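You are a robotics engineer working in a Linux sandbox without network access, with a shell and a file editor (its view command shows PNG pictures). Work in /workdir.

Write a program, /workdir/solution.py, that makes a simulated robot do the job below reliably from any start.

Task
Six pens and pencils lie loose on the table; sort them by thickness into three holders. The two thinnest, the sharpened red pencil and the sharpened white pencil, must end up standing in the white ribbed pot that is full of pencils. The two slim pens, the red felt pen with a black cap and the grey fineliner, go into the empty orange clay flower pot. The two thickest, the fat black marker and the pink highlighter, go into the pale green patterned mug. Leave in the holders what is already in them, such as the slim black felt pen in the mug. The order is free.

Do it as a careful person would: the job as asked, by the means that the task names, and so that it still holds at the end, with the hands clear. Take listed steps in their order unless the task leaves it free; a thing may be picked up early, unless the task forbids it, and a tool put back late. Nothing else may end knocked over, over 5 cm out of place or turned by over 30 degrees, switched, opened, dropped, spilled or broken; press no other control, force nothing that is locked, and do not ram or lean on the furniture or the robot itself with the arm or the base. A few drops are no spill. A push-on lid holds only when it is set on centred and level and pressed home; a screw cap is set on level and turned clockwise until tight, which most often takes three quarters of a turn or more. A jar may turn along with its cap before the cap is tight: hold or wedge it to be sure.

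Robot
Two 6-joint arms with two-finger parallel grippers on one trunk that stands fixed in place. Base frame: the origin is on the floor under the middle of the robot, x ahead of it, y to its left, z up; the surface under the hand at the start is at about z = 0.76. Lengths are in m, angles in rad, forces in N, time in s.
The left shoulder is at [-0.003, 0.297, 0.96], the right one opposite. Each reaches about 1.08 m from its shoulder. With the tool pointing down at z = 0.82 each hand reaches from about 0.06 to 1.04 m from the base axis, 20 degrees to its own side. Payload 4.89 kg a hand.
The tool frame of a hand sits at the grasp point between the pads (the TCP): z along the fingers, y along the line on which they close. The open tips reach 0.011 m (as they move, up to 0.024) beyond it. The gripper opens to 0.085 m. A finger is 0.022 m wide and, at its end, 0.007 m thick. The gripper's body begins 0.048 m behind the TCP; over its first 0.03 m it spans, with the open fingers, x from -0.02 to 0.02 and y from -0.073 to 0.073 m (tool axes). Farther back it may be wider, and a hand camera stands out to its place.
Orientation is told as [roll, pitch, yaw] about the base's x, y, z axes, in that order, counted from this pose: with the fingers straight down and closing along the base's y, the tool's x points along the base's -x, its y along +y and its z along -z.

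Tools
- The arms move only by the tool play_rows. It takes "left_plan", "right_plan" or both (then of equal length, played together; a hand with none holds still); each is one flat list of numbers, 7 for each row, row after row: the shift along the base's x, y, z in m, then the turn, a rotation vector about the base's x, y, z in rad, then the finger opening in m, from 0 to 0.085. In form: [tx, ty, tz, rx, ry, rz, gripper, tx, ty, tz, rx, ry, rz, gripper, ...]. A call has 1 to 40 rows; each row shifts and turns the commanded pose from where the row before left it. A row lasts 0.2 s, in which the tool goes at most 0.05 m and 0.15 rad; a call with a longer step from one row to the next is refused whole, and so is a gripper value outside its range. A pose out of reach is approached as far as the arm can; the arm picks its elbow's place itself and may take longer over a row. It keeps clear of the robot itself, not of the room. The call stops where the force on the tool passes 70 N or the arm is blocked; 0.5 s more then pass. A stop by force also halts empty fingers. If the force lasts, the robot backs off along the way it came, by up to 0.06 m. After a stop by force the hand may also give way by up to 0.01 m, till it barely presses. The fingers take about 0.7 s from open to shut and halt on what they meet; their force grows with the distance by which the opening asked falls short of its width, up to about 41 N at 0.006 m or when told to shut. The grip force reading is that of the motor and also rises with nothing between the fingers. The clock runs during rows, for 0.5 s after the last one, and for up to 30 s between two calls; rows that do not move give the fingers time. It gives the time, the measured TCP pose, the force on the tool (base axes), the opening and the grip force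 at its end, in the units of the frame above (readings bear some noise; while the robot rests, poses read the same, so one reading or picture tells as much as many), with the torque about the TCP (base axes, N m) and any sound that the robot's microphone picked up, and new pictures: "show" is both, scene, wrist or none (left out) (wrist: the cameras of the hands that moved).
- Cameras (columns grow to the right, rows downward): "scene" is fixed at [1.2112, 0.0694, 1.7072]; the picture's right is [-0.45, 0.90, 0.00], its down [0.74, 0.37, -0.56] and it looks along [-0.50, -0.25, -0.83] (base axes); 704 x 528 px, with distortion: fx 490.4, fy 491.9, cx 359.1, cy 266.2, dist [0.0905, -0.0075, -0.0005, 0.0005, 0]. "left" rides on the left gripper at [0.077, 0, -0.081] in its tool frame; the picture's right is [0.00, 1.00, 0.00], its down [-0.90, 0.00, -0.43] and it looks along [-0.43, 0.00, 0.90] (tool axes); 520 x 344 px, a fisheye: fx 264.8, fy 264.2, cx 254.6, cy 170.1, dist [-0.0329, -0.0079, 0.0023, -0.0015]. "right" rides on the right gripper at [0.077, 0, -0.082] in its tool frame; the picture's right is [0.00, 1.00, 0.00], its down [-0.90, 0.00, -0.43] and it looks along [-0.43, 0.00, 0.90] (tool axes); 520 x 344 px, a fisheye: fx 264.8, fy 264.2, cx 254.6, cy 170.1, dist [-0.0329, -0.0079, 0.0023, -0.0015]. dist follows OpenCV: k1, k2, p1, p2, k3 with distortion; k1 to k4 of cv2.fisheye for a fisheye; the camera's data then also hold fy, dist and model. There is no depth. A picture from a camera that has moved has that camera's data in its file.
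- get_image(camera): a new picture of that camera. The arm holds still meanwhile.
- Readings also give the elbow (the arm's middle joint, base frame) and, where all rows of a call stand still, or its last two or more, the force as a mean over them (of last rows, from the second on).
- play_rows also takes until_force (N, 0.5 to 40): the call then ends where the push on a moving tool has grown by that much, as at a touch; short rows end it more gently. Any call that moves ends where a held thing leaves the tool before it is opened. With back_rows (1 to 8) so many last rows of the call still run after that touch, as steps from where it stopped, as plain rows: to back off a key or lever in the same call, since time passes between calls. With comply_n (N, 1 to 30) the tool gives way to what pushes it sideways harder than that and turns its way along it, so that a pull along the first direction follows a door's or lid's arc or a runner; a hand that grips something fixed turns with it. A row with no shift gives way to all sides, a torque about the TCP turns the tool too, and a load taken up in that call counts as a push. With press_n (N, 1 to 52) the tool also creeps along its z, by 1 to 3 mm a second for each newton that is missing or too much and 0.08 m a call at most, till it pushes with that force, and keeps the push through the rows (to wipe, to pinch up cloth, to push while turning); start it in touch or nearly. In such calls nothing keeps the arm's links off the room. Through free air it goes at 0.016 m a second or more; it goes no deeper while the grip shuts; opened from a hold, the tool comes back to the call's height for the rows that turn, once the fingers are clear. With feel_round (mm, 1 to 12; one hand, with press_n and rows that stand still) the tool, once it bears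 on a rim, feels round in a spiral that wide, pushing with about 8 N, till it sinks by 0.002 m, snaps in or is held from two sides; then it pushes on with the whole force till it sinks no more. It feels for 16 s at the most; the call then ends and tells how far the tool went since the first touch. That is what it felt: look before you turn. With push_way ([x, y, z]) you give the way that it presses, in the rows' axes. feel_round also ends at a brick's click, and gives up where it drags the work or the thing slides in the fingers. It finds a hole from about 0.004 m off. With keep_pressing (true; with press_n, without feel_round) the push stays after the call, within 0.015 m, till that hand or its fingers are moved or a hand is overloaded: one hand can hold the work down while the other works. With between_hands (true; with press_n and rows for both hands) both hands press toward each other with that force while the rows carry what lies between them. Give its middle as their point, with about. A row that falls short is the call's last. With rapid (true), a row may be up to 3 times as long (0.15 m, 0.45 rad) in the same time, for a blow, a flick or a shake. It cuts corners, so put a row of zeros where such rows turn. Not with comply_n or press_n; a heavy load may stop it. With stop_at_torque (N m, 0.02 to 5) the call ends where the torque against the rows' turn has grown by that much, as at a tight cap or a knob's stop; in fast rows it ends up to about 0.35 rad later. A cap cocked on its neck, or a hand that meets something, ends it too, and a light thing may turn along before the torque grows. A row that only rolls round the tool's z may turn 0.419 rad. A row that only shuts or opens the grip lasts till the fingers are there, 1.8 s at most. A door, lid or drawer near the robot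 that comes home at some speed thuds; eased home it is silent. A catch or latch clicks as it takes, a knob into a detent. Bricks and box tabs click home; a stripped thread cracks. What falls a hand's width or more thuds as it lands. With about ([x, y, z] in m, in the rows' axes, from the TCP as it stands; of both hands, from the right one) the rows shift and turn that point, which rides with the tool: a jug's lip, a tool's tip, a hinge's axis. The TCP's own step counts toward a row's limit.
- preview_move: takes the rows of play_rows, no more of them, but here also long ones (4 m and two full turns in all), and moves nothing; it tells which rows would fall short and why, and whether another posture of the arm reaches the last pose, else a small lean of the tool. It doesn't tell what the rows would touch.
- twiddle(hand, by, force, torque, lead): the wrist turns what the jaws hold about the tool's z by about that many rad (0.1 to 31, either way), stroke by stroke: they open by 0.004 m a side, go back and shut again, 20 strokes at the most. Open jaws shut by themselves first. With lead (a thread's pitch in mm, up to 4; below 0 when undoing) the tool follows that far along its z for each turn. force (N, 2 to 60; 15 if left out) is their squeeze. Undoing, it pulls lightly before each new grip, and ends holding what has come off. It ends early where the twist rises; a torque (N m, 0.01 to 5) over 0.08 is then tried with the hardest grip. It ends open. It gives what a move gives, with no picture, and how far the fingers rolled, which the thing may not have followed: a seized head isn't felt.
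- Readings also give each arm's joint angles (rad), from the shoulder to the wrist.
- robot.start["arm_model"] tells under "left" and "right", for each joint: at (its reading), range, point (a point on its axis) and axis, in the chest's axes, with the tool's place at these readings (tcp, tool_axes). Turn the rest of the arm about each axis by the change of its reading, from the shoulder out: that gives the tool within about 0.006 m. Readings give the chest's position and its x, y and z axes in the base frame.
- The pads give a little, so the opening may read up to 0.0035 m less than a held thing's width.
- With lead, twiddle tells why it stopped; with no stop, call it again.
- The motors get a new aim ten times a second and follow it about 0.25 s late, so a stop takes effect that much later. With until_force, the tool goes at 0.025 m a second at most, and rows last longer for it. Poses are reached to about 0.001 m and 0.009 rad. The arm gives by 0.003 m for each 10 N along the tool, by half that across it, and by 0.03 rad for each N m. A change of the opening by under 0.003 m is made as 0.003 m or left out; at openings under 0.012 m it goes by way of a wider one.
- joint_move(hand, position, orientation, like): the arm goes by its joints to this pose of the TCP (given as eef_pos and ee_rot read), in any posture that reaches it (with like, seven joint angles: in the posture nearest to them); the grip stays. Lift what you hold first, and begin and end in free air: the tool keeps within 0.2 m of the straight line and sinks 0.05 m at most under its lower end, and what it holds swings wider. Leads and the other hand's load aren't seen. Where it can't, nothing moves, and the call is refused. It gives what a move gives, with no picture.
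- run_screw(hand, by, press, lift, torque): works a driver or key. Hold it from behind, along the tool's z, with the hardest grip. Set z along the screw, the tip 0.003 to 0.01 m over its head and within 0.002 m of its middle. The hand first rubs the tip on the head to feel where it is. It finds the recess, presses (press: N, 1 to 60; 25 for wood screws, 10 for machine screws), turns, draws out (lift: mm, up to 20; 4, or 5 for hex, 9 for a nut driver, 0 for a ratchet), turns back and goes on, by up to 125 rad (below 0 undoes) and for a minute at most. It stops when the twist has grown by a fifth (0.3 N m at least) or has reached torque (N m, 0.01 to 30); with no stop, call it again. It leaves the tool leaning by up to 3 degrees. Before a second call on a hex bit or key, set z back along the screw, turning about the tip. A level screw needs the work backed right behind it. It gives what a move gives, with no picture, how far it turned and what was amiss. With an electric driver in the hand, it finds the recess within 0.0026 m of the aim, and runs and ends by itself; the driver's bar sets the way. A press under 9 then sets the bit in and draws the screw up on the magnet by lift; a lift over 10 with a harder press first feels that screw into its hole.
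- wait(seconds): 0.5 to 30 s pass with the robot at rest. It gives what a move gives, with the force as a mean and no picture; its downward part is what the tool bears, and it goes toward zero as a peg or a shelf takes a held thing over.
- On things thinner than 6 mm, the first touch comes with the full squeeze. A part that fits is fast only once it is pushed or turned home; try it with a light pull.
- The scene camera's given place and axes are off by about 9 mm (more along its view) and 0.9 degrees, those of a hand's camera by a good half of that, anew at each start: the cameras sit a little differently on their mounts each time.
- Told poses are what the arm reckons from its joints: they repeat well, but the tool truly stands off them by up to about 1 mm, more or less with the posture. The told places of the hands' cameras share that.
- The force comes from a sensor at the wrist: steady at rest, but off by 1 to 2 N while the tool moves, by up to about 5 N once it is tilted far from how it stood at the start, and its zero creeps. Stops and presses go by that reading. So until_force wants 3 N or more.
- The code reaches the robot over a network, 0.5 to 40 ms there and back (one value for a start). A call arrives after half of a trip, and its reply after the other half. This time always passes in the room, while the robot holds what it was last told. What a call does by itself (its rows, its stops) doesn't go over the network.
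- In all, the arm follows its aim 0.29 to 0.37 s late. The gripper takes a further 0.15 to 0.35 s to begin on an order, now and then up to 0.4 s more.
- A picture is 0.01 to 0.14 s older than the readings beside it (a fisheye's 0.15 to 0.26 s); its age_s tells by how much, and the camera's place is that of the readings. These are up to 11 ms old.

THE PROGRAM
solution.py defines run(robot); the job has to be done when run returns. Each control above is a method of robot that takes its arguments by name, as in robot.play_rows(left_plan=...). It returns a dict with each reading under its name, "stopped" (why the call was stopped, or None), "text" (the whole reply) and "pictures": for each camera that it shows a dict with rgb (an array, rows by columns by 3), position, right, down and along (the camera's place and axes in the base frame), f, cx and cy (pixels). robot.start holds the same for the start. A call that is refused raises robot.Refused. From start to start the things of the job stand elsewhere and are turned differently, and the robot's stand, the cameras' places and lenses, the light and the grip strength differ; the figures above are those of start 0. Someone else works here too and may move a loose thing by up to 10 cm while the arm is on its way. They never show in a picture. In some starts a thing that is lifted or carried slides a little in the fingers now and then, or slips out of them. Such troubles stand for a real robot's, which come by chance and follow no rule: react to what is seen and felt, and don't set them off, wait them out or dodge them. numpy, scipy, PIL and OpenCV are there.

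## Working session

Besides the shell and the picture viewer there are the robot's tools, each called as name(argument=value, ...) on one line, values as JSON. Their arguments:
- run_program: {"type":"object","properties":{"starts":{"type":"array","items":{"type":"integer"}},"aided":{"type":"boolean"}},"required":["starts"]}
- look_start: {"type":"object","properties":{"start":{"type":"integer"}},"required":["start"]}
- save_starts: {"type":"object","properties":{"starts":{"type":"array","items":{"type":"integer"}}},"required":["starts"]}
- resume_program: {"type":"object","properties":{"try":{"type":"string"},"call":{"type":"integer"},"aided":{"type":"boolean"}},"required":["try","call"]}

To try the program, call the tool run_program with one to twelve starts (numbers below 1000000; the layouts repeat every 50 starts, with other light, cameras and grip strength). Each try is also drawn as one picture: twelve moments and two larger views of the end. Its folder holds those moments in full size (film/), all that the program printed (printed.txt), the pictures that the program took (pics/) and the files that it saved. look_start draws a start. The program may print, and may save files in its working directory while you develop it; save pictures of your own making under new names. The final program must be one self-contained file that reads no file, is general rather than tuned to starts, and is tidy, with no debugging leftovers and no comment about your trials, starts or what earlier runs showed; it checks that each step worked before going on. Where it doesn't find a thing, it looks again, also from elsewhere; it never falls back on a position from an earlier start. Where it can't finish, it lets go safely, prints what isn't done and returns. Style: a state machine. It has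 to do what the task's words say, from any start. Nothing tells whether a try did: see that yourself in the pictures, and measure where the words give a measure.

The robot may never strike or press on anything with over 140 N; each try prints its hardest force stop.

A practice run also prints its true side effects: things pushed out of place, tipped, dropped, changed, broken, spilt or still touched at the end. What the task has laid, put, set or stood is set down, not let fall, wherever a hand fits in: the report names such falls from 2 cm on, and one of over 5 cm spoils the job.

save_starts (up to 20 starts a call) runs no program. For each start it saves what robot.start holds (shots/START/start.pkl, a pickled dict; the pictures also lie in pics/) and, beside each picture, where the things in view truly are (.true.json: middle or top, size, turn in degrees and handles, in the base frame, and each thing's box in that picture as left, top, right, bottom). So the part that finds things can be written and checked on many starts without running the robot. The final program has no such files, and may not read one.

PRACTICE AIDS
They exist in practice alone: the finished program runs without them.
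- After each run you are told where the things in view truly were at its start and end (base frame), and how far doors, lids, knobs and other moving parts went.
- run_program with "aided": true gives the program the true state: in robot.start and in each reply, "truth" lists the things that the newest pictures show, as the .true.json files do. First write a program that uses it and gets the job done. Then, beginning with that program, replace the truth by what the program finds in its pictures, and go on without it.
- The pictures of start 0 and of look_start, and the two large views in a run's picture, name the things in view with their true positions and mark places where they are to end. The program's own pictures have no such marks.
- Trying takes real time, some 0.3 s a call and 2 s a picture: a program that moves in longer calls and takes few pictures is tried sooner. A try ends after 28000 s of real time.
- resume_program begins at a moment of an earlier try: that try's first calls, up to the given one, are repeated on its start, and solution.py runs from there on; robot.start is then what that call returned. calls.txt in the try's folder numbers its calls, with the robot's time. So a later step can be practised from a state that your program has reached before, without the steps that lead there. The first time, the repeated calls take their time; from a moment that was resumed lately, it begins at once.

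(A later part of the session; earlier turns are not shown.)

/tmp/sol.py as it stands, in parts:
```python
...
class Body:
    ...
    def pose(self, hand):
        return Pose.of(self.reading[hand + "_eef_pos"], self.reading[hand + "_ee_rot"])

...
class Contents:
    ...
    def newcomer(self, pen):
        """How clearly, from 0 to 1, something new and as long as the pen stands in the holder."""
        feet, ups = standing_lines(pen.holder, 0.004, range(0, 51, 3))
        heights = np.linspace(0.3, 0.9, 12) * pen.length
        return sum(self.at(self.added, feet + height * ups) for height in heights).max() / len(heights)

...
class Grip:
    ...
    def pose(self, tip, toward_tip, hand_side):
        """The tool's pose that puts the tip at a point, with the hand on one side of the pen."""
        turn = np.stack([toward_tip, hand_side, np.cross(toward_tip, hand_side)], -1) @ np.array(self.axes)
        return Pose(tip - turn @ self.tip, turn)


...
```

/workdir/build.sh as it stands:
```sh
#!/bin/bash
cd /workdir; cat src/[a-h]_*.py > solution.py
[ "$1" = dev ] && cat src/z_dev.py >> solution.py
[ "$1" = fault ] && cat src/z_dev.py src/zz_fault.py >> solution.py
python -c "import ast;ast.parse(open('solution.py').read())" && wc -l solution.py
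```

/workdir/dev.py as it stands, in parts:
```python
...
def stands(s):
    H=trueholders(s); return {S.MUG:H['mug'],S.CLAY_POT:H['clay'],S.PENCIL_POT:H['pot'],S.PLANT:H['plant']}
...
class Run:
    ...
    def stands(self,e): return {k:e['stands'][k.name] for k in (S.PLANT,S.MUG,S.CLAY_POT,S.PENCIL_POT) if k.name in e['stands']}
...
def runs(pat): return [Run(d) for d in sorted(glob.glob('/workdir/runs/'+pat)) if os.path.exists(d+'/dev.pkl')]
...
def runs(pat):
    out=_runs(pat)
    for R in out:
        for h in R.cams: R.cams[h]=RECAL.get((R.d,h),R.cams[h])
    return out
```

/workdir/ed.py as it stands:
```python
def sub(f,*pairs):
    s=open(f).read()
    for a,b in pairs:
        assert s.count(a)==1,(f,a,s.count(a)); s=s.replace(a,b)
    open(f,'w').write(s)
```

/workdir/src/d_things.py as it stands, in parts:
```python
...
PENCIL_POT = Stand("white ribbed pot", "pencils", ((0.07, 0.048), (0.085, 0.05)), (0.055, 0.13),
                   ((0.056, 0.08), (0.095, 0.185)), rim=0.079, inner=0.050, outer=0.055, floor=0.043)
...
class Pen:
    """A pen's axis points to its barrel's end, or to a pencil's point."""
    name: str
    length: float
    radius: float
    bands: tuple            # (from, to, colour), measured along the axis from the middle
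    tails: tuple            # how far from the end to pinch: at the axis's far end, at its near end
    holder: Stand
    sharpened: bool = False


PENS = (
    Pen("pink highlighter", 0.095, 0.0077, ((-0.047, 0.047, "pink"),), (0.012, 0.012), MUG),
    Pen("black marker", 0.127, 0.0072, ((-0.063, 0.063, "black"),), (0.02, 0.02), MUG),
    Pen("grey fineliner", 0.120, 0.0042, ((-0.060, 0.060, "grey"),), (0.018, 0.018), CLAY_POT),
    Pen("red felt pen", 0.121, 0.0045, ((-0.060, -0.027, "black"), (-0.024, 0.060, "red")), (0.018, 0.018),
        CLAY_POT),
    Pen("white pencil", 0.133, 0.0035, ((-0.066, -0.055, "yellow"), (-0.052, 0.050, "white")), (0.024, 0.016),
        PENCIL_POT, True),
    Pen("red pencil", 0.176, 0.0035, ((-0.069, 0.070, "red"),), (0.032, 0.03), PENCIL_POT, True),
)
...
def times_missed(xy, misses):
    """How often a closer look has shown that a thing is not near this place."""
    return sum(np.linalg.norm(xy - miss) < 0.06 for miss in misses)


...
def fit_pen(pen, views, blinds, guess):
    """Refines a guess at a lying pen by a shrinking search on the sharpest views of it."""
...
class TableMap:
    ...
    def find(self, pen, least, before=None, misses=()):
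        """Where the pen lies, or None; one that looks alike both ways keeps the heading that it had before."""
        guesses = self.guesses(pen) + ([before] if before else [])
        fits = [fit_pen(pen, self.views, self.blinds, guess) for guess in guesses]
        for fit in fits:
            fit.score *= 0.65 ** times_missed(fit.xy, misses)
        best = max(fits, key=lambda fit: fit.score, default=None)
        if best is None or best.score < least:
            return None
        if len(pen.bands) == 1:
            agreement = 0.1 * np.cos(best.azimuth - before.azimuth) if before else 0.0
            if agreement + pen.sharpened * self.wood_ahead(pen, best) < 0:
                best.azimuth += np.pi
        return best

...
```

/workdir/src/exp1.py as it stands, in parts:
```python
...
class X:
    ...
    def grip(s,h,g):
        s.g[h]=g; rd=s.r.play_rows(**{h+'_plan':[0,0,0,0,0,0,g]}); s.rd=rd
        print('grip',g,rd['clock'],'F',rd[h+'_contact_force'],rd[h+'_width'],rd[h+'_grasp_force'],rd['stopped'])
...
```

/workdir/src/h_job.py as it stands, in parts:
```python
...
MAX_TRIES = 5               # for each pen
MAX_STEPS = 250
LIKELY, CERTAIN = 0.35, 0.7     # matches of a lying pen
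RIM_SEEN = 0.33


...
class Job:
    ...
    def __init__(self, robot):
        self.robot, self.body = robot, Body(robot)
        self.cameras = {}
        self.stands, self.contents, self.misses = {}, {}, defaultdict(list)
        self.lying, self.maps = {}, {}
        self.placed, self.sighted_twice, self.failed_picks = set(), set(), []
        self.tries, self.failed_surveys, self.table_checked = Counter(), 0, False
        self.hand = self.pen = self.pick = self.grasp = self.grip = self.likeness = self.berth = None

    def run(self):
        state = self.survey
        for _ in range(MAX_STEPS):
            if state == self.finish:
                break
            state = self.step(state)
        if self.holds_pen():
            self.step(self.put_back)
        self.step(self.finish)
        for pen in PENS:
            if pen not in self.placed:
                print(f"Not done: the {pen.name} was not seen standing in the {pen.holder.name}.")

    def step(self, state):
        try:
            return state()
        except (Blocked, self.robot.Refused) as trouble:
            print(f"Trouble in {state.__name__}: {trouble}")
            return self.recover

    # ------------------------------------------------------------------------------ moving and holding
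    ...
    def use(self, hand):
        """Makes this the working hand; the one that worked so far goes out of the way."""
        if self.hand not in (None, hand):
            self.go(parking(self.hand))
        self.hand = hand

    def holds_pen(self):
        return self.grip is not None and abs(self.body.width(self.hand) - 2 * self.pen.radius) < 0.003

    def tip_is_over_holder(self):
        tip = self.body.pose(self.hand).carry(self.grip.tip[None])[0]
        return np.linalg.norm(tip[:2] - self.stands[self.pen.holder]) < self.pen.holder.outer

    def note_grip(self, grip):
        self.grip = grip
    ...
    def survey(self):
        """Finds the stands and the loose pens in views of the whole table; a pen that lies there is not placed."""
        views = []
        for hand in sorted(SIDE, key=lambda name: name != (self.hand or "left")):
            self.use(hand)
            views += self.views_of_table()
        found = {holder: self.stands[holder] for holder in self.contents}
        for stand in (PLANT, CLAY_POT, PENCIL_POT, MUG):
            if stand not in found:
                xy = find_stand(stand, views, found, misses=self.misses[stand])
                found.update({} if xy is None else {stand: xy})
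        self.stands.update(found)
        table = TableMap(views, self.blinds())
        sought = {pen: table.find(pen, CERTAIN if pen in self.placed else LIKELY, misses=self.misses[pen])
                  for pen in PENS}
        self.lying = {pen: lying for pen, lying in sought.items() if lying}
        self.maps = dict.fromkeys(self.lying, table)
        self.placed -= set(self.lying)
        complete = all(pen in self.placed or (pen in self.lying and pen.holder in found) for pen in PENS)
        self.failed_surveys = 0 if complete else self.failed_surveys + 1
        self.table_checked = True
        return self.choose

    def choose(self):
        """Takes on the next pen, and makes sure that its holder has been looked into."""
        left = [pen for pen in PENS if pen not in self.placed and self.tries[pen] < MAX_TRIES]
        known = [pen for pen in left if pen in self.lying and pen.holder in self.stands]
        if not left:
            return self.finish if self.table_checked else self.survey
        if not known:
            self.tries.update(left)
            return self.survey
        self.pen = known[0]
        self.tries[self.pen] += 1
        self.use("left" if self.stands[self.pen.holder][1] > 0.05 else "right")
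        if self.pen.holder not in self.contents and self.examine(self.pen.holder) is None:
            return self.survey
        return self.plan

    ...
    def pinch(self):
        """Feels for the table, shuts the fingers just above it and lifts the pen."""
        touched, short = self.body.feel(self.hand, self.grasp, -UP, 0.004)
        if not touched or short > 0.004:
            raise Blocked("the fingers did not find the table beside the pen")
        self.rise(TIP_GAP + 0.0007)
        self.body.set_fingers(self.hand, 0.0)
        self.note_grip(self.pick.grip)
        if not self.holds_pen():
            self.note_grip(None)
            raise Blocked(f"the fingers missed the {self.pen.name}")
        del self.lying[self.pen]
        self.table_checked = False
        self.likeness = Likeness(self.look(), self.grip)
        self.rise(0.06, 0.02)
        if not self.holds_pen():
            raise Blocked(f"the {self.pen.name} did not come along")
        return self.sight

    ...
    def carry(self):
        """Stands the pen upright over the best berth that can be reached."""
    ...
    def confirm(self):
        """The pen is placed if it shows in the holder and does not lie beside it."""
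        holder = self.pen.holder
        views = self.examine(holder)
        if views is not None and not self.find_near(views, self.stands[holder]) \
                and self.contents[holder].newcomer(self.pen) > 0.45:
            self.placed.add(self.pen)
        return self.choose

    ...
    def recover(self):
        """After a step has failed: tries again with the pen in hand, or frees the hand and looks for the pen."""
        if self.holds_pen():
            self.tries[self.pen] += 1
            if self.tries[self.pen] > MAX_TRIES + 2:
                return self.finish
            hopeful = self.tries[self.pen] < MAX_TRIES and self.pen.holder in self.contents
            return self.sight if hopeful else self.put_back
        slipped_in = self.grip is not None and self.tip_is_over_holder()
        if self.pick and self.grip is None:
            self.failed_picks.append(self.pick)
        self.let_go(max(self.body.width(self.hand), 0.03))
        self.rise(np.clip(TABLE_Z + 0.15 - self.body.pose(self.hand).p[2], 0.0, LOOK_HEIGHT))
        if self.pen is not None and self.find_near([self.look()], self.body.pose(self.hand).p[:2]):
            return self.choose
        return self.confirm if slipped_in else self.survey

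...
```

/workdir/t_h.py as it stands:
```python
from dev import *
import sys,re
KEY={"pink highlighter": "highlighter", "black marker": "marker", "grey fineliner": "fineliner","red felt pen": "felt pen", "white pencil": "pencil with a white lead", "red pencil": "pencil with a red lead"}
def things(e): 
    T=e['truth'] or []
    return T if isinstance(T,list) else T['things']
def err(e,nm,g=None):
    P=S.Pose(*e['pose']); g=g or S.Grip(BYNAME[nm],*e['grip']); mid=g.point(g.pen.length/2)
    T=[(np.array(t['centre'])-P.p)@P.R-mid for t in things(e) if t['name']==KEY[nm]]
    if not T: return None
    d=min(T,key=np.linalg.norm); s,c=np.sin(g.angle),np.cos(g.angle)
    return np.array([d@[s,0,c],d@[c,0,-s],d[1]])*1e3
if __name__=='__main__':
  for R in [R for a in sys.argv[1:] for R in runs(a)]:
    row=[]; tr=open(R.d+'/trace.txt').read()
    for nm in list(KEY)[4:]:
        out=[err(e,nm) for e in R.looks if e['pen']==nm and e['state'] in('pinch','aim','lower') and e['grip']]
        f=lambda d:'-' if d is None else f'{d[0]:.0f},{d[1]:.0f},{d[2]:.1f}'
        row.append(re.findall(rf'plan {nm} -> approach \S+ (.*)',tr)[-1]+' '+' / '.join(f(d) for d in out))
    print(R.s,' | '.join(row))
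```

```bash
cd /workdir; python3 - <<'E'
from ed import sub
sub('src/d_things.py',('np.linalg.norm(xy - miss) < 0.06 for miss in misses','np.linalg.norm(xy - miss) < 0.035 for miss in misses'))
sub('src/h_job.py',
('''        for pen in PENS:
            if pen not in self.placed:
                print(f"Not done: the {pen.name} was not seen standing in the {pen.holder.name}.")
''','''        for pen in self.unsorted():
            print(f"Not done: the {pen.name} was not seen standing in the {pen.holder.name}.")
'''),
('''        except (Blocked, self.robot.Refused) as trouble:
            print(f"Trouble in {state.__name__}: {trouble}")
            return self.recover
''','''        except (Blocked, ValueError, self.robot.Refused) as trouble:
            print(f"Trouble in {state.__name__}: {trouble}")
            return self.recover

    def unsorted(self):
        """The pens that have not been seen in their holders, or that seem to lie on the table after all."""
        return [pen for pen in PENS if pen not in self.placed or pen in self.lying]
'''),
('''        """Finds the stands and the loose pens in views of the whole table; a pen that lies there is not placed."""''','''        """Finds the stands and the loose pens in views of the whole table."""'''),
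('''        self.placed -= set(self.lying)
        complete = all(pen in self.placed or (pen in self.lying and pen.holder in found) for pen in PENS)
''','''        complete = all(pen in self.lying and pen.holder in found for pen in self.unsorted())
'''),
('''        left = [pen for pen in PENS if pen not in self.placed and self.tries[pen] < MAX_TRIES]
''','''        left = [pen for pen in self.unsorted() if self.tries[pen] < MAX_TRIES]
'''),
('''        del self.lying[self.pen]
        self.table_checked = False
''','''        del self.lying[self.pen]
        self.placed.discard(self.pen)
        self.table_checked = False
'''))
E
./build.sh fault
```

```text
1667 solution.py
```

run_program(starts=[34001,35009,36023,37028], aided=true)

```text
start 34001: the program ran to its end; ended at 559 s after 329 calls; force stops 0; side effects: none; picture: runs/020_start34001/film.png
truly, at the start (base frame, m): pencil with a red lead middle [0.698, 0.395, 0.764], turned 7.0 degrees; pencil pot top [0.899, 0.288, 0.767], turned -90.0 degrees; round wooden stand middle [0.935, 0.047, 0.787], turned -90.0 degrees; pencil with a white lead middle [0.492, 0.369, 0.763], turned 37.0 degrees; marker middle [0.464, -0.2, 0.767], turned -90.0 degrees; mug with a seedling pattern middle [0.917, -0.224, 0.809], turned -94.0 degrees; highlighter middle [0.444, -0.33, 0.768], turned -90.0 degrees; felt pen middle [0.455, 0.05, 0.765], turned -90.0 degrees; new clay pot middle [0.74, -0.532, 0.81], turned -54.0 degrees; fineliner middle [0.385, -0.07, 0.764], turned -90.0 degrees; highlighter cap middle [0.409, -0.33, 0.768], turned -90.0 degrees; marker cap middle [0.413, -0.2, 0.768], turned -90.0 degrees; mount board card middle [0.565, -0.31, 0.761], turned -87.0 degrees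; ink pad lid middle [0.555, -0.433, 0.762], turned to 180.0 degrees (shut 0.0, open 180.0); front left viola flower middle [0.879, 0.051, 0.978], turned -90.0 degrees; lowest front viola flower middle [0.868, 0.031, 0.958], turned -90.0 degrees
truly, at the end (base frame, m): pencil with a red lead middle [0.918, 0.333, 0.846], turned 44.0 degrees; pencil pot top [0.899, 0.288, 0.767], turned -90.0 degrees; round wooden stand middle [0.935, 0.047, 0.787], turned -90.0 degrees; pencil with a white lead middle [0.917, 0.32, 0.824], turned 39.0 degrees; mug with a seedling pattern middle [0.917, -0.224, 0.809], turned -94.0 degrees; highlighter middle [0.908, -0.199, 0.808], turned 24.0 degrees; felt pen middle [0.746, -0.559, 0.82], turned -1.0 degrees; new clay pot middle [0.74, -0.532, 0.81], turned -54.0 degrees; fineliner middle [0.707, -0.541, 0.831], turned 106.0 degrees; rubber mallet middle [0.37, -0.541, 0.779], turned -90.0 degrees; claw hammer middle [0.401, 0.775, 0.773], turned -90.0 degrees; rubber stamp middle [0.55, -0.6, 0.799], turned -90.0 degrees; ink pad middle [0.555, -0.507, 0.766], turned 0.0 degrees; ink pad lid middle [0.555, -0.433, 0.762], turned to 180.0 degrees (shut 0.0, open 180.0)
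truly, parts that move: ink pad lid turns from 0 (shut) to 180 (open) degrees: 180 at the start, 180 to 180 on the way, 180 at the end; front left nail slides from 0 (shut) to 20 (open) mm: 0 at the start, 0 to 0 on the way, 0 at the end; kitchen scale tare button slides from 0 (shut) to 2 (open) mm: -0 at the start, -0 to -0 on the way, -0 at the end
faults ['moved', 'drop_carry', 'holder_sight', 'miss', 'holder_carry', 'drop_sight']
Trouble in carry: injected drop
Trouble in lower: the black marker did not reach the holder's floor
Trouble in pinch: the fingers missed the red felt pen
Trouble in sight: injected drop
states 92 tries [1, 3, 1, 2, 1, 2]

start 35009: the program ran to its end; ended at 765 s after 460 calls; force stops 0; side effects: pencil red was dropped, not set down; picture: runs/020_start35009/film.png
truly, at the start (base frame, m): pencil with a red lead middle [0.469, 0.495, 0.764], turned -163.0 degrees; pencil pot top [0.849, 0.338, 0.767], turned -90.0 degrees; round wooden stand middle [0.885, 0.097, 0.787], turned -90.0 degrees; pencil with a white lead middle [0.327, 0.311, 0.763], turned -55.0 degrees; marker middle [0.414, -0.15, 0.767], turned -90.0 degrees; mug with a seedling pattern middle [0.887, -0.093, 0.809], turned -163.0 degrees; highlighter middle [0.394, -0.28, 0.768], turned -90.0 degrees; felt pen middle [0.405, 0.1, 0.765], turned -90.0 degrees; new clay pot middle [0.848, -0.359, 0.81], turned -103.0 degrees; fineliner middle [0.335, -0.02, 0.764], turned -90.0 degrees; front left viola flower middle [0.829, 0.101, 0.978], turned -90.0 degrees; lowest front viola flower middle [0.818, 0.081, 0.958], turned -90.0 degrees; high middle viola flower middle [0.862, 0.08, 1.011], turned -90.0 degrees; mount board card middle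 [0.515, -0.26, 0.761], turned -87.0 degrees; right-hand viola flower middle [0.849, 0.042, 0.99], turned -90.0 degrees; low left viola flower middle [0.903, 0.164, 0.951], turned -90.0 degrees
truly, at the end (base frame, m): pencil with a red lead middle [0.802, 0.347, 0.843], turned 157.0 degrees; pencil pot top [0.849, 0.338, 0.767], turned -90.0 degrees; round wooden stand middle [0.885, 0.097, 0.787], turned -90.0 degrees; pencil with a white lead middle [0.861, 0.38, 0.831], turned 84.0 degrees; marker middle [0.912, -0.103, 0.844], turned -77.0 degrees; mug with a seedling pattern middle [0.887, -0.093, 0.809], turned -163.0 degrees; highlighter middle [0.908, -0.075, 0.809], turned -50.0 degrees; felt pen middle [0.845, -0.332, 0.82], turned 180.0 degrees; new clay pot middle [0.848, -0.359, 0.81], turned -103.0 degrees; fineliner middle [0.837, -0.366, 0.822], turned 108.0 degrees; rubber mallet middle [0.32, -0.491, 0.779], turned -90.0 degrees; rubber stamp middle [0.5, -0.55, 0.799], turned -90.0 degrees; claw hammer middle [0.351, 0.825, 0.773], turned -90.0 degrees; ink pad middle [0.505, -0.457, 0.766], turned 0.0 degrees; ink pad lid middle [0.505, -0.383, 0.762], turned to 180.0 degrees (shut 0.0, open 180.0); twig plant label middle [0.613, 0.647, 0.766], turned -158.0 degrees
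truly, parts that move: ink pad lid turns from 0 (shut) to 180 (open) degrees: 180 at the start, 180 to 180 on the way, 180 at the end; front left nail slides from 0 (shut) to 20 (open) mm: 0 at the start, 0 to 0 on the way, 0 at the end; front right nail slides from 0 (shut) to 20 (open) mm: 0 at the start, 0 to 0 on the way, 0 at the end; kitchen scale tare button slides from 0 (shut) to 2 (open) mm: -0 at the start, -0 to -0 on the way, -0 at the end; sharpener crank turns from 0 (shut) to 360 (open) degrees: 0 at the start, 0 to 0 on the way, 0 at the end
faults ['moved', 'holder_carry', 'drop_sight', 'miss', 'holder_sight', 'drop_carry']
Trouble in approach: the pink highlighter is not where it was
Trouble in sight: injected drop
Trouble in approach: the grey fineliner is not where it was
Trouble in pinch: the fingers missed the red felt pen
Trouble in approach: the grey fineliner is not where it was
Trouble in carry: injected drop
Trouble in approach: the grey fineliner is not where it was
Trouble in approach: the grey fineliner is not where it was
Trouble in plan: neither hand can take the red pencil to the white ribbed pot
Not done: the grey fineliner was not seen standing in the clay pot.
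Not done: the red pencil was not seen standing in the white ribbed pot.
states 102 tries [2, 1, 5, 2, 1, 5]

start 36023: the program ran to its end; ended at 612 s after 359 calls; force stops 0; side effects: pencil white was dropped, not set down; picture: runs/020_start36023/film.png
truly, at the start (base frame, m): pencil with a red lead middle [0.53, 0.184, 0.764], turned -31.0 degrees; pencil pot top [0.849, 0.288, 0.767], turned -90.0 degrees; round wooden stand middle [0.885, 0.047, 0.787], turned -90.0 degrees; pencil with a white lead middle [0.383, 0.255, 0.763], turned -96.0 degrees; marker middle [0.414, -0.2, 0.767], turned -90.0 degrees; mug with a seedling pattern middle [0.961, -0.151, 0.809], turned 38.0 degrees; highlighter middle [0.394, -0.33, 0.768], turned -90.0 degrees; felt pen middle [0.405, 0.05, 0.765], turned -90.0 degrees; new clay pot middle [0.801, -0.346, 0.81], turned -55.0 degrees; fineliner middle [0.335, -0.07, 0.764], turned -90.0 degrees; front left viola flower middle [0.829, 0.051, 0.978], turned -90.0 degrees; lowest front viola flower middle [0.818, 0.031, 0.958], turned -90.0 degrees; high middle viola flower middle [0.862, 0.03, 1.011], turned -90.0 degrees; pencil with a black lead middle [0.812, 0.268, 0.834], turned 9.0 degrees; pencil with a dark grey lead middle [0.814, 0.277, 0.825], turned 13.0 degrees; hb graphite pencil middle [0.825, 0.25, 0.839], turned -130.0 degrees
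truly, at the end (base frame, m): pencil with a red lead middle [0.86, 0.335, 0.848], turned 88.0 degrees; pencil pot top [0.849, 0.288, 0.767], turned -90.0 degrees; round wooden stand middle [0.885, 0.047, 0.787], turned -90.0 degrees; pencil with a white lead middle [0.85, 0.355, 0.82], turned -103.0 degrees; marker middle [0.971, -0.168, 0.815], turned 143.0 degrees; mug with a seedling pattern middle [0.961, -0.151, 0.809], turned 38.0 degrees; highlighter middle [0.964, -0.145, 0.827], turned -44.0 degrees; felt pen middle [0.814, -0.326, 0.819], turned 151.0 degrees; new clay pot middle [0.801, -0.346, 0.81], turned -55.0 degrees; fineliner middle [0.778, -0.324, 0.83], turned 44.0 degrees; rubber mallet middle [0.32, -0.541, 0.779], turned -90.0 degrees; claw hammer middle [0.351, 0.775, 0.773], turned -90.0 degrees; rubber stamp middle [0.5, -0.6, 0.799], turned -90.0 degrees; ink pad middle [0.505, -0.507, 0.766], turned 0.0 degrees; ink pad lid middle [0.505, -0.433, 0.762], turned to 180.0 degrees (shut 0.0, open 180.0); twig plant label middle [0.613, 0.597, 0.766], turned -158.0 degrees
truly, parts that move: ink pad lid turns from 0 (shut) to 180 (open) degrees: 180 at the start, 180 to 180 on the way, 180 at the end; front left nail slides from 0 (shut) to 20 (open) mm: 0 at the start, 0 to 0 on the way, 0 at the end; press handle turns from 0 (shut) to 2520 (open) degrees: 0 at the start, 0 to 0 on the way, 0 at the end
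faults ['moved', 'drop_sight', 'holder_sight', 'miss', 'drop_carry', 'holder_carry']
Trouble in approach: the pink highlighter is not where it was
Trouble in sight: injected drop
Trouble in pinch: the fingers missed the red felt pen
Trouble in carry: injected drop
Not done: the white pencil was not seen standing in the white ribbed pot.
states 86 tries [2, 2, 1, 2, 5, 1]

start 37028: the program ran to its end; ended at 636 s after 381 calls; force stops 0; side effects: none; picture: runs/020_start37028/film.png
truly, at the start (base frame, m): pencil with a red lead middle [0.46, 0.481, 0.764], turned -1.0 degrees; pencil pot top [0.849, 0.288, 0.767], turned -90.0 degrees; round wooden stand middle [0.885, 0.047, 0.787], turned -90.0 degrees; pencil with a white lead middle [0.415, 0.219, 0.763], turned -145.0 degrees; marker middle [0.414, -0.2, 0.767], turned -90.0 degrees; mug with a seedling pattern middle [0.846, -0.182, 0.809], turned -130.0 degrees; highlighter middle [0.394, -0.33, 0.768], turned -90.0 degrees; felt pen middle [0.405, 0.05, 0.765], turned -90.0 degrees; new clay pot middle [0.663, -0.39, 0.81], turned -178.0 degrees; fineliner middle [0.335, -0.07, 0.764], turned -90.0 degrees; mount board card middle [0.515, -0.31, 0.761], turned -87.0 degrees; ink pad lid middle [0.505, -0.433, 0.762], turned to 180.0 degrees (shut 0.0, open 180.0); highlighter cap middle [0.359, -0.33, 0.768], turned -90.0 degrees; marker cap middle [0.363, -0.2, 0.768], turned -90.0 degrees; front left viola flower middle [0.829, 0.052, 0.978], turned -90.0 degrees; ink pad middle [0.505, -0.507, 0.766], turned 0.0 degrees
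truly, at the end (base frame, m): pencil with a red lead middle [0.851, 0.329, 0.854], turned 86.0 degrees; pencil pot top [0.849, 0.288, 0.767], turned -90.0 degrees; round wooden stand middle [0.885, 0.047, 0.787], turned -90.0 degrees; pencil with a white lead middle [0.86, 0.33, 0.831], turned 90.0 degrees; marker middle [0.866, -0.144, 0.844], turned 4.0 degrees; mug with a seedling pattern middle [0.846, -0.182, 0.809], turned -130.0 degrees; highlighter middle [0.858, -0.182, 0.808], turned -33.0 degrees; felt pen middle [0.643, -0.402, 0.819], turned -61.0 degrees; new clay pot middle [0.663, -0.39, 0.81], turned -178.0 degrees; fineliner middle [0.637, -0.373, 0.83], turned 63.0 degrees; rubber mallet middle [0.32, -0.541, 0.779], turned -90.0 degrees; claw hammer middle [0.351, 0.775, 0.773], turned -90.0 degrees; rubber stamp middle [0.5, -0.6, 0.799], turned -90.0 degrees; ink pad middle [0.505, -0.507, 0.766], turned 0.0 degrees; ink pad lid middle [0.505, -0.433, 0.762], turned to 180.0 degrees (shut 0.0, open 180.0); felt pen cap middle [0.627, -0.412, 0.863], turned -61.0 degrees
truly, parts that move: ink pad lid turns from 0 (shut) to 180 (open) degrees: 180 at the start, 180 to 180 on the way, 180 at the end; front left nail slides from 0 (shut) to 20 (open) mm: 0 at the start, 0 to 0 on the way, 0 at the end; front right nail slides from 0 (shut) to 20 (open) mm: 0 at the start, 0 to 0 on the way, 0 at the end; press handle turns from 0 (shut) to 2520 (open) degrees: 0 at the start, 0 to 0 on the way, 0 at the end
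faults ['drop_carry', 'holder_carry', 'drop_sight', 'holder_sight', 'moved', 'miss']
Trouble in carry: injected drop
Trouble in sight: injected drop
Trouble in pinch: the fingers missed the red pencil
Not done: the pink highlighter was not seen standing in the mug.
states 92 tries [5, 1, 2, 2, 1, 2]
```

```bash
cd /workdir; grep -h "approach.*recover\|survey\|DROP" runs/020_start35009/trace.txt | cut -c1-175 | sed "s/{'.*//"; echo; grep -h "confirm\|DROP" runs/020_start37028/trace.txt | head -3 | cut -c1-150;  grep -h -A2 "DROP" runs/020_start37028/trace.txt | cut -c1-150
```

```text
[17|24s] survey None -> choose (11.8s) highlighter:1.01 marker:0.94 fineliner:1.01 pen:0.99 pencil:0.92 pencil:1.02 
[26|61s] approach pink highlighter -> recover (0.1s) highlighter:0.37(no [ 0.38 -0.28])
[29|63s] recover pink highlighter -> survey (0.1s) highlighter:0.36(no [ 0.38 -0.28])
[47|87s] survey pink highlighter -> choose (3.3s) highlighter:1.00 marker:0.92 fineliner:1.01 pen:0.95 pencil:0.94 pencil:1.00 
[134|244s] DROP at [ 0.8292 -0.3587  1.0364]
[137|246s] recover grey fineliner -> survey (0.0s) 
[155|269s] survey grey fineliner -> choose (2.7s) marker:0.54(no [ 0.69 -0.77]) fineliner:0.39 pen:0.94 pencil:0.94 pencil:1.00 
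[159|280s] approach grey fineliner -> recover (0.3s) fineliner:0.42(no [0.65 0.72])
[162|283s] recover grey fineliner -> survey (0.2s) fineliner:0.41(no [0.65 0.72])
[180|307s] survey grey fineliner -> choose (2.8s) marker:0.54(no [ 0.69 -0.77]) fineliner:0.32(no [0.73 0.77]) pen:0.97 pencil:0.94 pencil:1.01 
[193|328s] recover red felt pen -> survey (0.1s) pen:0.56(no [0.4 0.1])
[207|351s] survey red felt pen -> choose (2.3s) marker:0.41(no [ 0.69 -0.76]) fineliner:0.58 pen:0.91 pencil:0.88 pencil:1.00 
[210|361s] approach grey fineliner -> recover (0.3s) fineliner:0.35(no [ 0.86 -0.56])
[213|364s] recover grey fineliner -> survey (0.3s) fineliner:0.32(no [ 0.86 -0.56])
[231|392s] survey grey fineliner -> choose (3.0s) marker:0.54(no [ 0.69 -0.77]) fineliner:0.33(no [0.74 0.66]) pen:0.96 pencil:0.95 pencil:1.00 
[334|568s] DROP at [0.7765 0.3737 1.1385]
[337|570s] recover red pencil -> survey (0.1s) pencil:0.36(no [0.91 0.25])
[352|592s] survey red pencil -> choose (1.9s) marker:0.40(no [ 0.69 -0.76]) fineliner:0.38 pen:0.05(no [0.97 0.24]) pencil:0.06(no [ 1.13 -0.46]) pencil:0.34(no [0.92 0.28]) {
[354|600s] approach grey fineliner -> recover (0.2s) fineliner:0.31(no [ 0.86 -0.57])
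[357|603s] recover grey fineliner -> survey (0.2s) fineliner:0.32(no [ 0.86 -0.56])
[373|629s] survey grey fineliner -> choose (1.7s) marker:0.51(no [ 0.68 -0.78]) fineliner:0.51 pen:0.06(no [0.78 0.36]) pencil:0.11(no [0.84 0.56]) pencil:0.36 
[376|636s] approach grey fineliner -> recover (0.2s) fineliner:0.63(no [ 0.68 -0.76])
[379|639s] recover grey fineliner -> survey (0.2s) fineliner:0.54(no [ 0.69 -0.76])
[397|667s] survey grey fineliner -> choose (1.7s) marker:0.55(no [ 0.69 -0.77]) fineliner:0.33(no [0.34 0.78]) pen:0.25(no [1.04 0.19]) pencil:0.06(no [0.84 0.58]) pencil:0.13
[397|667s] choose grey fineliner -> survey (0.0s) 
[410|688s] survey grey fineliner -> choose (1.5s) marker:0.35(no [ 0.69 -0.76]) fineliner:0.35 pen:0.05(no [0.97 0.24]) pencil:0.05(no [0.84 0.58]) pencil:0.34(no [0.92 0.27])
[410|688s] choose grey fineliner -> survey (0.0s) 
[425|712s] survey grey fineliner -> choose (1.8s) marker:0.43(no [ 0.69 -0.78]) fineliner:0.36 pen:0.06(no [0.78 0.36]) pencil:0.12(no [0.84 0.56]) pencil:0.36 
[428|717s] recover red pencil -> survey (0.1s) pencil:0.32(no [0.82 0.36])
[446|739s] survey red pencil -> choose (2.3s) marker:0.54(no [ 0.69 -0.77]) fineliner:0.40 pencil:0.07(no [0.84 0.57]) pencil:0.06(no [1.03 0.2 ]) 
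[446|739s] choose red pencil -> survey (0.0s) 
[459|761s] survey red pencil -> choose (1.9s) marker:0.47(no [ 0.69 -0.76]) fineliner:0.39 pen:0.03(no [0.76 0.34]) pencil:0.06(no [ 1.13 -0.46]) pencil:0.40 

[38|68s] DROP at [ 0.8408 -0.1953  1.0253]
[97|175s] release black marker -> confirm (0.0s) 
[103|182s] confirm black marker -> choose (0.7s) rim 0.85 off 2.1 marker:0.00(no [0.89 0.03]) new 0.92
[38|68s] DROP at [ 0.8408 -0.1953  1.0253]
[38|68s] carry pink highlighter -> recover (0.7s) cost 5.85 up [0.22 0.06 0.97]
[41|71s] recover pink highlighter -> survey (0.0s) 
--
[122|208s] DROP at [ 0.4278 -0.1135  0.8733]
[122|208s] sight grey fineliner -> recover (0.1s) 
[125|211s] recover grey fineliner -> choose (0.1s) fineliner:1.02
```

```bash
cd /workdir; python3 - <<'E'
import glob,re,numpy as np
A=[]
for f in sorted(glob.glob('runs/01[6-9]*/trace.txt')+glob.glob('runs/020*/trace.txt')):
    L=[l for l in open(f) if '] survey' in l]; A.append([float(x) for x in re.findall(r'[a-z]:([\d.]+)',L[0])])
print(np.sort(np.array(A),0)[:5])
E
```

```text
[[0.97 0.78 0.99 0.96 0.68 1.01]
 [0.98 0.87 1.   0.97 0.71 1.01]
 [0.98 0.88 1.   0.97 0.82 1.01]
 [0.99 0.88 1.   0.97 0.85 1.01]
 [0.99 0.88 1.   0.97 0.85 1.01]]
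```

```bash
cd /workdir; python3 - <<'E'
from ed import sub
sub('src/d_things.py',
('''        fits = [fit_pen(pen, self.views, self.blinds, guess) for guess in guesses]
        for fit in fits:
            fit.score *= 0.65 ** times_missed(fit.xy, misses)
        best = max(fits, key=lambda fit: fit.score, default=None)
        if best is None or best.score < least:
            return None
''','''        fits = [fit for guess in guesses if (fit := fit_pen(pen, self.views, self.blinds, guess)).score >= least]
        if not fits:
            return None
        best = max(fits, key=lambda fit: fit.score * 0.5 ** times_missed(fit.xy, misses))
'''),
('''    sharpened: bool = False
''','''    sharpened: bool = False
    likely: float = 0.62    # the match, seen from afar, that is worth a closer look
'''),
('''        PENCIL_POT, True),
    Pen("red pencil", 0.176, 0.0035, ((-0.069, 0.070, "red"),), (0.032, 0.03), PENCIL_POT, True),''',
'''        PENCIL_POT, sharpened=True, likely=0.33),
    Pen("red pencil", 0.176, 0.0035, ((-0.069, 0.070, "red"),), (0.032, 0.03), PENCIL_POT, sharpened=True),'''))
sub('src/h_job.py',
('''LIKELY, CERTAIN = 0.35, 0.7     # matches of a lying pen
RIM_SEEN = 0.33
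''','''CERTAIN = 0.7               # matches from 0 to 1: of a pen that is taken to be where it shows,
ARRIVED = 0.45              # of one that was just stood in a holder,
RIM_SEEN = 0.33             # and of a holder's rim
'''),
('''        self.tries, self.failed_surveys, self.table_checked = Counter(), 0, False
''','''        self.tries, self.failed_surveys = Counter(), 0
        self.table_checked = self.slipped = False
'''),
('''    def tip_is_over_holder(self):
        tip = self.body.pose(self.hand).carry(self.grip.tip[None])[0]
        return np.linalg.norm(tip[:2] - self.stands[self.pen.holder]) < self.pen.holder.outer

''',''),
('''    def holds_pen(self):''','''    def use_nearer_hand(self):
        self.use("left" if self.stands[self.pen.holder][1] > 0.05 else "right")

    def holds_pen(self):'''),
('''        self.use("left" if self.stands[self.pen.holder][1] > 0.05 else "right")
        if self.pen.holder not in''','''        self.use_nearer_hand()
        if self.pen.holder not in'''),
('CERTAIN if pen in self.placed else LIKELY','CERTAIN if pen in self.placed else pen.likely'),
('''        complete = all(pen in self.lying and pen.holder in found for pen in self.unsorted())
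        self.failed_surveys = 0 if complete else self.failed_surveys + 1
        self.table_checked = True
        return self.choose
''','''        complete = all(pen.holder in found and pen in self.lying
                       and not times_missed(self.lying[pen].xy, self.misses[pen]) for pen in self.unsorted())
        self.failed_surveys = 0 if complete else self.failed_surveys + 1
        self.table_checked = True
        if self.slipped and self.pen not in self.lying:
            self.use_nearer_hand()
            return self.confirm
        return self.choose
'''),
('''        left = [pen for pen in self.unsorted() if self.tries[pen] < MAX_TRIES]
''','''        self.slipped = False
        left = [pen for pen in self.unsorted() if self.tries[pen] < MAX_TRIES]
'''),
('''                and self.contents[holder].newcomer(self.pen) > 0.45:''','''                and self.contents[holder].newcomer(self.pen) > (CERTAIN if self.slipped else ARRIVED):'''),
('''        slipped_in = self.grip is not None and self.tip_is_over_holder()
        if self.pick and self.grip is None:
''','''        self.slipped = self.grip is not None
        if self.pick and not self.slipped:
'''),
('return self.confirm if slipped_in else self.survey','return self.survey'))
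E
./build.sh fault; sed -n '/def recover/,$p' src/h_job.py
```

```text
1672 solution.py
    def recover(self):
        """After a step has failed: tries again with the pen in hand, or frees the hand and looks for the pen."""
        if self.holds_pen():
            self.tries[self.pen] += 1
            if self.tries[self.pen] > MAX_TRIES + 2:
                return self.finish
            hopeful = self.tries[self.pen] < MAX_TRIES and self.pen.holder in self.contents
            return self.sight if hopeful else self.put_back
        self.slipped = self.grip is not None
        if self.pick and not self.slipped:
            self.failed_picks.append(self.pick)
        self.let_go(max(self.body.width(self.hand), 0.03))
        self.rise(np.clip(TABLE_Z + 0.15 - self.body.pose(self.hand).p[2], 0.0, LOOK_HEIGHT))
        if self.pen is not None and self.find_near([self.look()], self.body.pose(self.hand).p[:2]):
            return self.choose
        return self.survey

    def finish(self):
        self.go(parking(self.hand))


def run(robot):
    Job(robot).run()
```

run_program(starts=[35009,37028,38011], aided=true)

```text
start 35009: the program ran to its end; ended at 647 s after 369 calls; force stops 0; side effects: pencil sky was pushed out of place; pencil red was dropped, not set down; picture: runs/021_start35009/film.png
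truly, at the start (base frame, m): pencil with a red lead middle [0.469, 0.495, 0.764], turned -163.0 degrees; pencil pot top [0.849, 0.338, 0.767], turned -90.0 degrees; round wooden stand middle [0.885, 0.097, 0.787], turned -90.0 degrees; pencil with a white lead middle [0.327, 0.311, 0.763], turned -55.0 degrees; marker middle [0.414, -0.15, 0.767], turned -90.0 degrees; mug with a seedling pattern middle [0.887, -0.093, 0.809], turned -163.0 degrees; highlighter middle [0.394, -0.28, 0.768], turned -90.0 degrees; felt pen middle [0.405, 0.1, 0.765], turned -90.0 degrees; new clay pot middle [0.848, -0.359, 0.81], turned -103.0 degrees; fineliner middle [0.335, -0.02, 0.764], turned -90.0 degrees; front left viola flower middle [0.829, 0.101, 0.978], turned -90.0 degrees; lowest front viola flower middle [0.818, 0.081, 0.958], turned -90.0 degrees; high middle viola flower middle [0.862, 0.08, 1.011], turned -90.0 degrees; mount board card middle [0.515, -0.26, 0.761], turned -87.0 degrees; right-hand viola flower middle [0.849, 0.042, 0.99], turned -90.0 degrees; low left viola flower middle [0.903, 0.164, 0.951], turned -90.0 degrees
truly, at the end (base frame, m): pencil with a red lead middle [0.857, 0.38, 0.853], turned 60.0 degrees; pencil pot top [0.849, 0.338, 0.767], turned -90.0 degrees; round wooden stand middle [0.885, 0.097, 0.787], turned -90.0 degrees; pencil with a white lead middle [0.861, 0.379, 0.831], turned 87.0 degrees; marker middle [0.883, -0.07, 0.842], turned 33.0 degrees; mug with a seedling pattern middle [0.887, -0.093, 0.809], turned -163.0 degrees; highlighter middle [0.901, -0.094, 0.828], turned -1.0 degrees; felt pen middle [0.825, -0.373, 0.829], turned 101.0 degrees; new clay pot middle [0.848, -0.359, 0.81], turned -103.0 degrees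; fineliner middle [0.845, -0.332, 0.82], turned 178.0 degrees; rubber mallet middle [0.32, -0.491, 0.779], turned -90.0 degrees; rubber stamp middle [0.5, -0.55, 0.799], turned -90.0 degrees; claw hammer middle [0.351, 0.825, 0.773], turned -90.0 degrees; ink pad middle [0.505, -0.457, 0.766], turned 0.0 degrees; ink pad lid middle [0.505, -0.383, 0.762], turned to 180.0 degrees (shut 0.0, open 180.0); twig plant label middle [0.613, 0.647, 0.766], turned -158.0 degrees
truly, parts that move: ink pad lid turns from 0 (shut) to 180 (open) degrees: 180 at the start, 180 to 180 on the way, 180 at the end; front right nail slides from 0 (shut) to 20 (open) mm: 0 at the start, 0 to 0 on the way, 0 at the end; front left nail slides from 0 (shut) to 20 (open) mm: 0 at the start, 0 to 0 on the way, 0 at the end; back left nail slides from 0 (shut) to 20 (open) mm: 0 at the start, 0 to 0 on the way, 0 at the end
faults ['holder_sight', 'miss', 'moved', 'drop_sight', 'holder_carry', 'drop_carry']
Trouble in pinch: the fingers did not find the table beside the pen
Trouble in approach: the grey fineliner is not where it was
Trouble in sight: injected drop
Trouble in carry: injected drop
states 94 tries [1, 2, 2, 2, 1, 2]

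start 37028: the program ran to its end; ended at 578 s after 341 calls; force stops 0; side effects: none; picture: runs/021_start37028/film.png
truly, at the start (base frame, m): pencil with a red lead middle [0.46, 0.481, 0.764], turned -1.0 degrees; pencil pot top [0.849, 0.288, 0.767], turned -90.0 degrees; round wooden stand middle [0.885, 0.047, 0.787], turned -90.0 degrees; pencil with a white lead middle [0.415, 0.219, 0.763], turned -145.0 degrees; marker middle [0.414, -0.2, 0.767], turned -90.0 degrees; mug with a seedling pattern middle [0.846, -0.182, 0.809], turned -130.0 degrees; highlighter middle [0.394, -0.33, 0.768], turned -90.0 degrees; felt pen middle [0.405, 0.05, 0.765], turned -90.0 degrees; new clay pot middle [0.663, -0.39, 0.81], turned -178.0 degrees; fineliner middle [0.335, -0.07, 0.764], turned -90.0 degrees; mount board card middle [0.515, -0.31, 0.761], turned -87.0 degrees; ink pad lid middle [0.505, -0.433, 0.762], turned to 180.0 degrees (shut 0.0, open 180.0); highlighter cap middle [0.359, -0.33, 0.768], turned -90.0 degrees; marker cap middle [0.363, -0.2, 0.768], turned -90.0 degrees; front left viola flower middle [0.829, 0.052, 0.978], turned -90.0 degrees; ink pad middle [0.505, -0.507, 0.766], turned 0.0 degrees
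truly, at the end (base frame, m): pencil with a red lead middle [0.85, 0.33, 0.853], turned 82.0 degrees; pencil pot top [0.849, 0.288, 0.767], turned -90.0 degrees; round wooden stand middle [0.885, 0.047, 0.787], turned -90.0 degrees; pencil with a white lead middle [0.863, 0.33, 0.831], turned 83.0 degrees; marker middle [0.854, -0.2, 0.844], turned -1.0 degrees; mug with a seedling pattern middle [0.846, -0.182, 0.809], turned -130.0 degrees; felt pen middle [0.65, -0.401, 0.816], turned -59.0 degrees; new clay pot middle [0.663, -0.39, 0.81], turned -178.0 degrees; fineliner middle [0.64, -0.368, 0.83], turned 62.0 degrees; rubber mallet middle [0.32, -0.541, 0.779], turned -90.0 degrees; claw hammer middle [0.351, 0.775, 0.773], turned -90.0 degrees; rubber stamp middle [0.5, -0.6, 0.799], turned -90.0 degrees; ink pad middle [0.505, -0.507, 0.766], turned 0.0 degrees; ink pad lid middle [0.505, -0.433, 0.762], turned to 180.0 degrees (shut 0.0, open 180.0); felt pen cap middle [0.628, -0.41, 0.858], turned -59.0 degrees; twig plant label middle [0.612, 0.598, 0.766], turned -158.0 degrees
truly, parts that move: ink pad lid turns from 0 (shut) to 180 (open) degrees: 180 at the start, 180 to 180 on the way, 180 at the end; front left nail slides from 0 (shut) to 20 (open) mm: 0 at the start, 0 to 0 on the way, 0 at the end; front right nail slides from 0 (shut) to 20 (open) mm: 0 at the start, 0 to 0 on the way, 0 at the end
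faults ['drop_carry', 'holder_carry', 'drop_sight', 'holder_sight', 'moved', 'miss']
Trouble in carry: injected drop
Trouble in sight: injected drop
Trouble in pinch: the fingers missed the red pencil
states 87 tries [1, 1, 2, 2, 1, 2]

start 38011: the program ran to its end; ended at 562 s after 336 calls; force stops 0; side effects: none; picture: runs/021_start38011/film.png
truly, at the start (base frame, m): pencil with a red lead middle [0.402, 0.225, 0.764], turned -66.0 degrees; pencil pot top [0.849, 0.338, 0.767], turned -90.0 degrees; round wooden stand middle [0.885, 0.097, 0.787], turned -90.0 degrees; pencil with a white lead middle [0.279, 0.187, 0.763], turned -139.0 degrees; marker middle [0.414, -0.15, 0.767], turned -90.0 degrees; mug with a seedling pattern middle [0.821, -0.119, 0.809], turned -143.0 degrees; highlighter middle [0.394, -0.28, 0.768], turned -90.0 degrees; felt pen middle [0.405, 0.1, 0.765], turned -90.0 degrees; new clay pot middle [0.74, -0.309, 0.81], turned -49.0 degrees; fineliner middle [0.335, -0.02, 0.764], turned -90.0 degrees; front left viola flower middle [0.829, 0.101, 0.978], turned -90.0 degrees; lowest front viola flower middle [0.818, 0.081, 0.958], turned -90.0 degrees; mount board card middle [0.515, -0.26, 0.761], turned -87.0 degrees; high middle viola flower middle [0.862, 0.08, 1.011], turned -90.0 degrees; right-hand viola flower middle [0.849, 0.042, 0.99], turned -90.0 degrees; marker cap middle [0.363, -0.15, 0.768], turned -90.0 degrees
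truly, at the end (base frame, m): pencil with a red lead middle [0.85, 0.378, 0.854], turned 94.0 degrees; pencil pot top [0.849, 0.338, 0.767], turned -90.0 degrees; round wooden stand middle [0.885, 0.097, 0.787], turned -90.0 degrees; pencil with a white lead middle [0.86, 0.377, 0.828], turned -95.0 degrees; marker middle [0.847, -0.121, 0.844], turned 164.0 degrees; mug with a seedling pattern middle [0.821, -0.119, 0.809], turned -143.0 degrees; highlighter middle [0.817, -0.116, 0.823], turned 120.0 degrees; felt pen middle [0.75, -0.338, 0.83], turned -151.0 degrees; new clay pot middle [0.74, -0.309, 0.81], turned -49.0 degrees; fineliner middle [0.713, -0.294, 0.83], turned 89.0 degrees; rubber mallet middle [0.32, -0.491, 0.779], turned -90.0 degrees; rubber stamp middle [0.5, -0.55, 0.799], turned -90.0 degrees; claw hammer middle [0.351, 0.825, 0.773], turned -90.0 degrees; ink pad middle [0.505, -0.457, 0.766], turned 0.0 degrees; ink pad lid middle [0.505, -0.383, 0.762], turned to 180.0 degrees (shut 0.0, open 180.0); twig plant label middle [0.613, 0.647, 0.766], turned -158.0 degrees
truly, parts that move: ink pad lid turns from 0 (shut) to 180 (open) degrees: 180 at the start, 180 to 180 on the way, 180 at the end; front left nail slides from 0 (shut) to 20 (open) mm: 0 at the start, 0 to 0 on the way, 0 at the end
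faults ['holder_carry', 'drop_carry', 'drop_sight', 'moved', 'holder_sight', 'miss']
Trouble in carry: injected drop
Trouble in sight: injected drop
Trouble in pinch: the fingers missed the red pencil
states 94 tries [1, 2, 2, 1, 1, 2]
```

```bash
cd /workdir; tail -24 runs/021_start35009/trace.txt | cut -c1-170 | sed "s/{'.*//"; cat > t_x.py <<'E'
from t_h import *
R=runs('021_start35009')[0]; last={}
for c in R.calls:
    for t in things(c):
        if t['name'] in('pencil with a red lead','pencil with a sky blue lead') and 'centre' in t:
            p=np.array(t['centre'])
            if t['name'] not in last or np.linalg.norm(p-last[t['name']])>.008: print(c['n'],c['state'],t['name'][14:],p); last[t['name']]=p
E
python3 t_x.py
```

```text
[281|502s] choose red pencil -> plan (0.0s) 
[281|502s] plan red pencil -> approach (1.2s) left a45 end1 skew0.0
[286|512s] approach red pencil -> pinch (0.2s) pencil:1.02 pencil:1.02
[291|519s] pinch red pencil -> sight (0.1s) short -1.5
[293|522s] sight red pencil -> carry (0.3s) give -0.1 y 0.6 m 0.98 rim 0.51 off 3.4
[293|522s] FAULT drop_carry
[296|529s] DROP at [0.8269 0.4071 1.1315]
[296|529s] carry red pencil -> recover (1.0s) cost 3.20 up [0.07 0.14 0.99]
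[299|531s] recover red pencil -> survey (0.0s) 
[318|557s] survey red pencil -> choose (2.0s) marker:0.56(no [ 0.69 -0.77]) fineliner:0.42(no [0.73 0.78]) pencil:0.05(no [0.84 0.58]) pencil:1.01 
[319|561s] choose red pencil -> plan (0.0s) 
[319|561s] plan red pencil -> approach (1.2s) left a45 end0 skew0.0
[324|568s] approach red pencil -> pinch (0.2s) pencil:1.02 pencil:1.01
[329|575s] pinch red pencil -> sight (0.1s) short -1.6
[331|580s] sight red pencil -> carry (0.3s) give -0.4 y 0.4 m 0.97 rim 0.50 off 2.1
[332|585s] carry red pencil -> aim (1.2s) cost 3.23 up [0.07 0.14 0.99]
[334|586s] aim red pencil -> lower (0.2s) give 0.1 y 3.9 m 0.96
[336|596s] lower red pencil -> release (0.0s) short -0.2
[340|602s] release red pencil -> confirm (0.0s) 
[350|617s] confirm red pencil -> choose (1.3s) rim 0.60 off 0.5 new 0.85
[350|617s] choose red pencil -> survey (0.0s) 
[368|644s] survey red pencil -> choose (1.9s) marker:0.55(no [ 0.69 -0.77]) fineliner:0.39(no [0.74 0.71]) pen:0.05(no [1.05 0.17]) pencil:0.06(no [0.84 0.58]) pencil:0.2
[368|644s] choose red pencil -> finish (0.0s) 
[369|648s] finish red pencil -> None (0.0s) 
1 survey red lead [0.469 0.495 0.764]
3 survey sky blue lead [0.82  0.374 0.843]
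291 pinch red lead [0.469 0.495 0.823]
292 sight red lead [0.754 0.36  1.05 ]
294 carry red lead [0.817 0.385 1.068]
295 carry red lead [0.777 0.45  0.764]
303 survey sky blue lead [0.832 0.359 0.822]
329 pinch red lead [0.776 0.449 0.824]
330 sight red lead [0.835 0.392 1.024]
332 carry red lead [0.869 0.403 1.044]
335 lower red lead [0.859 0.386 0.924]
336 lower red lead [0.854 0.376 0.854]
```

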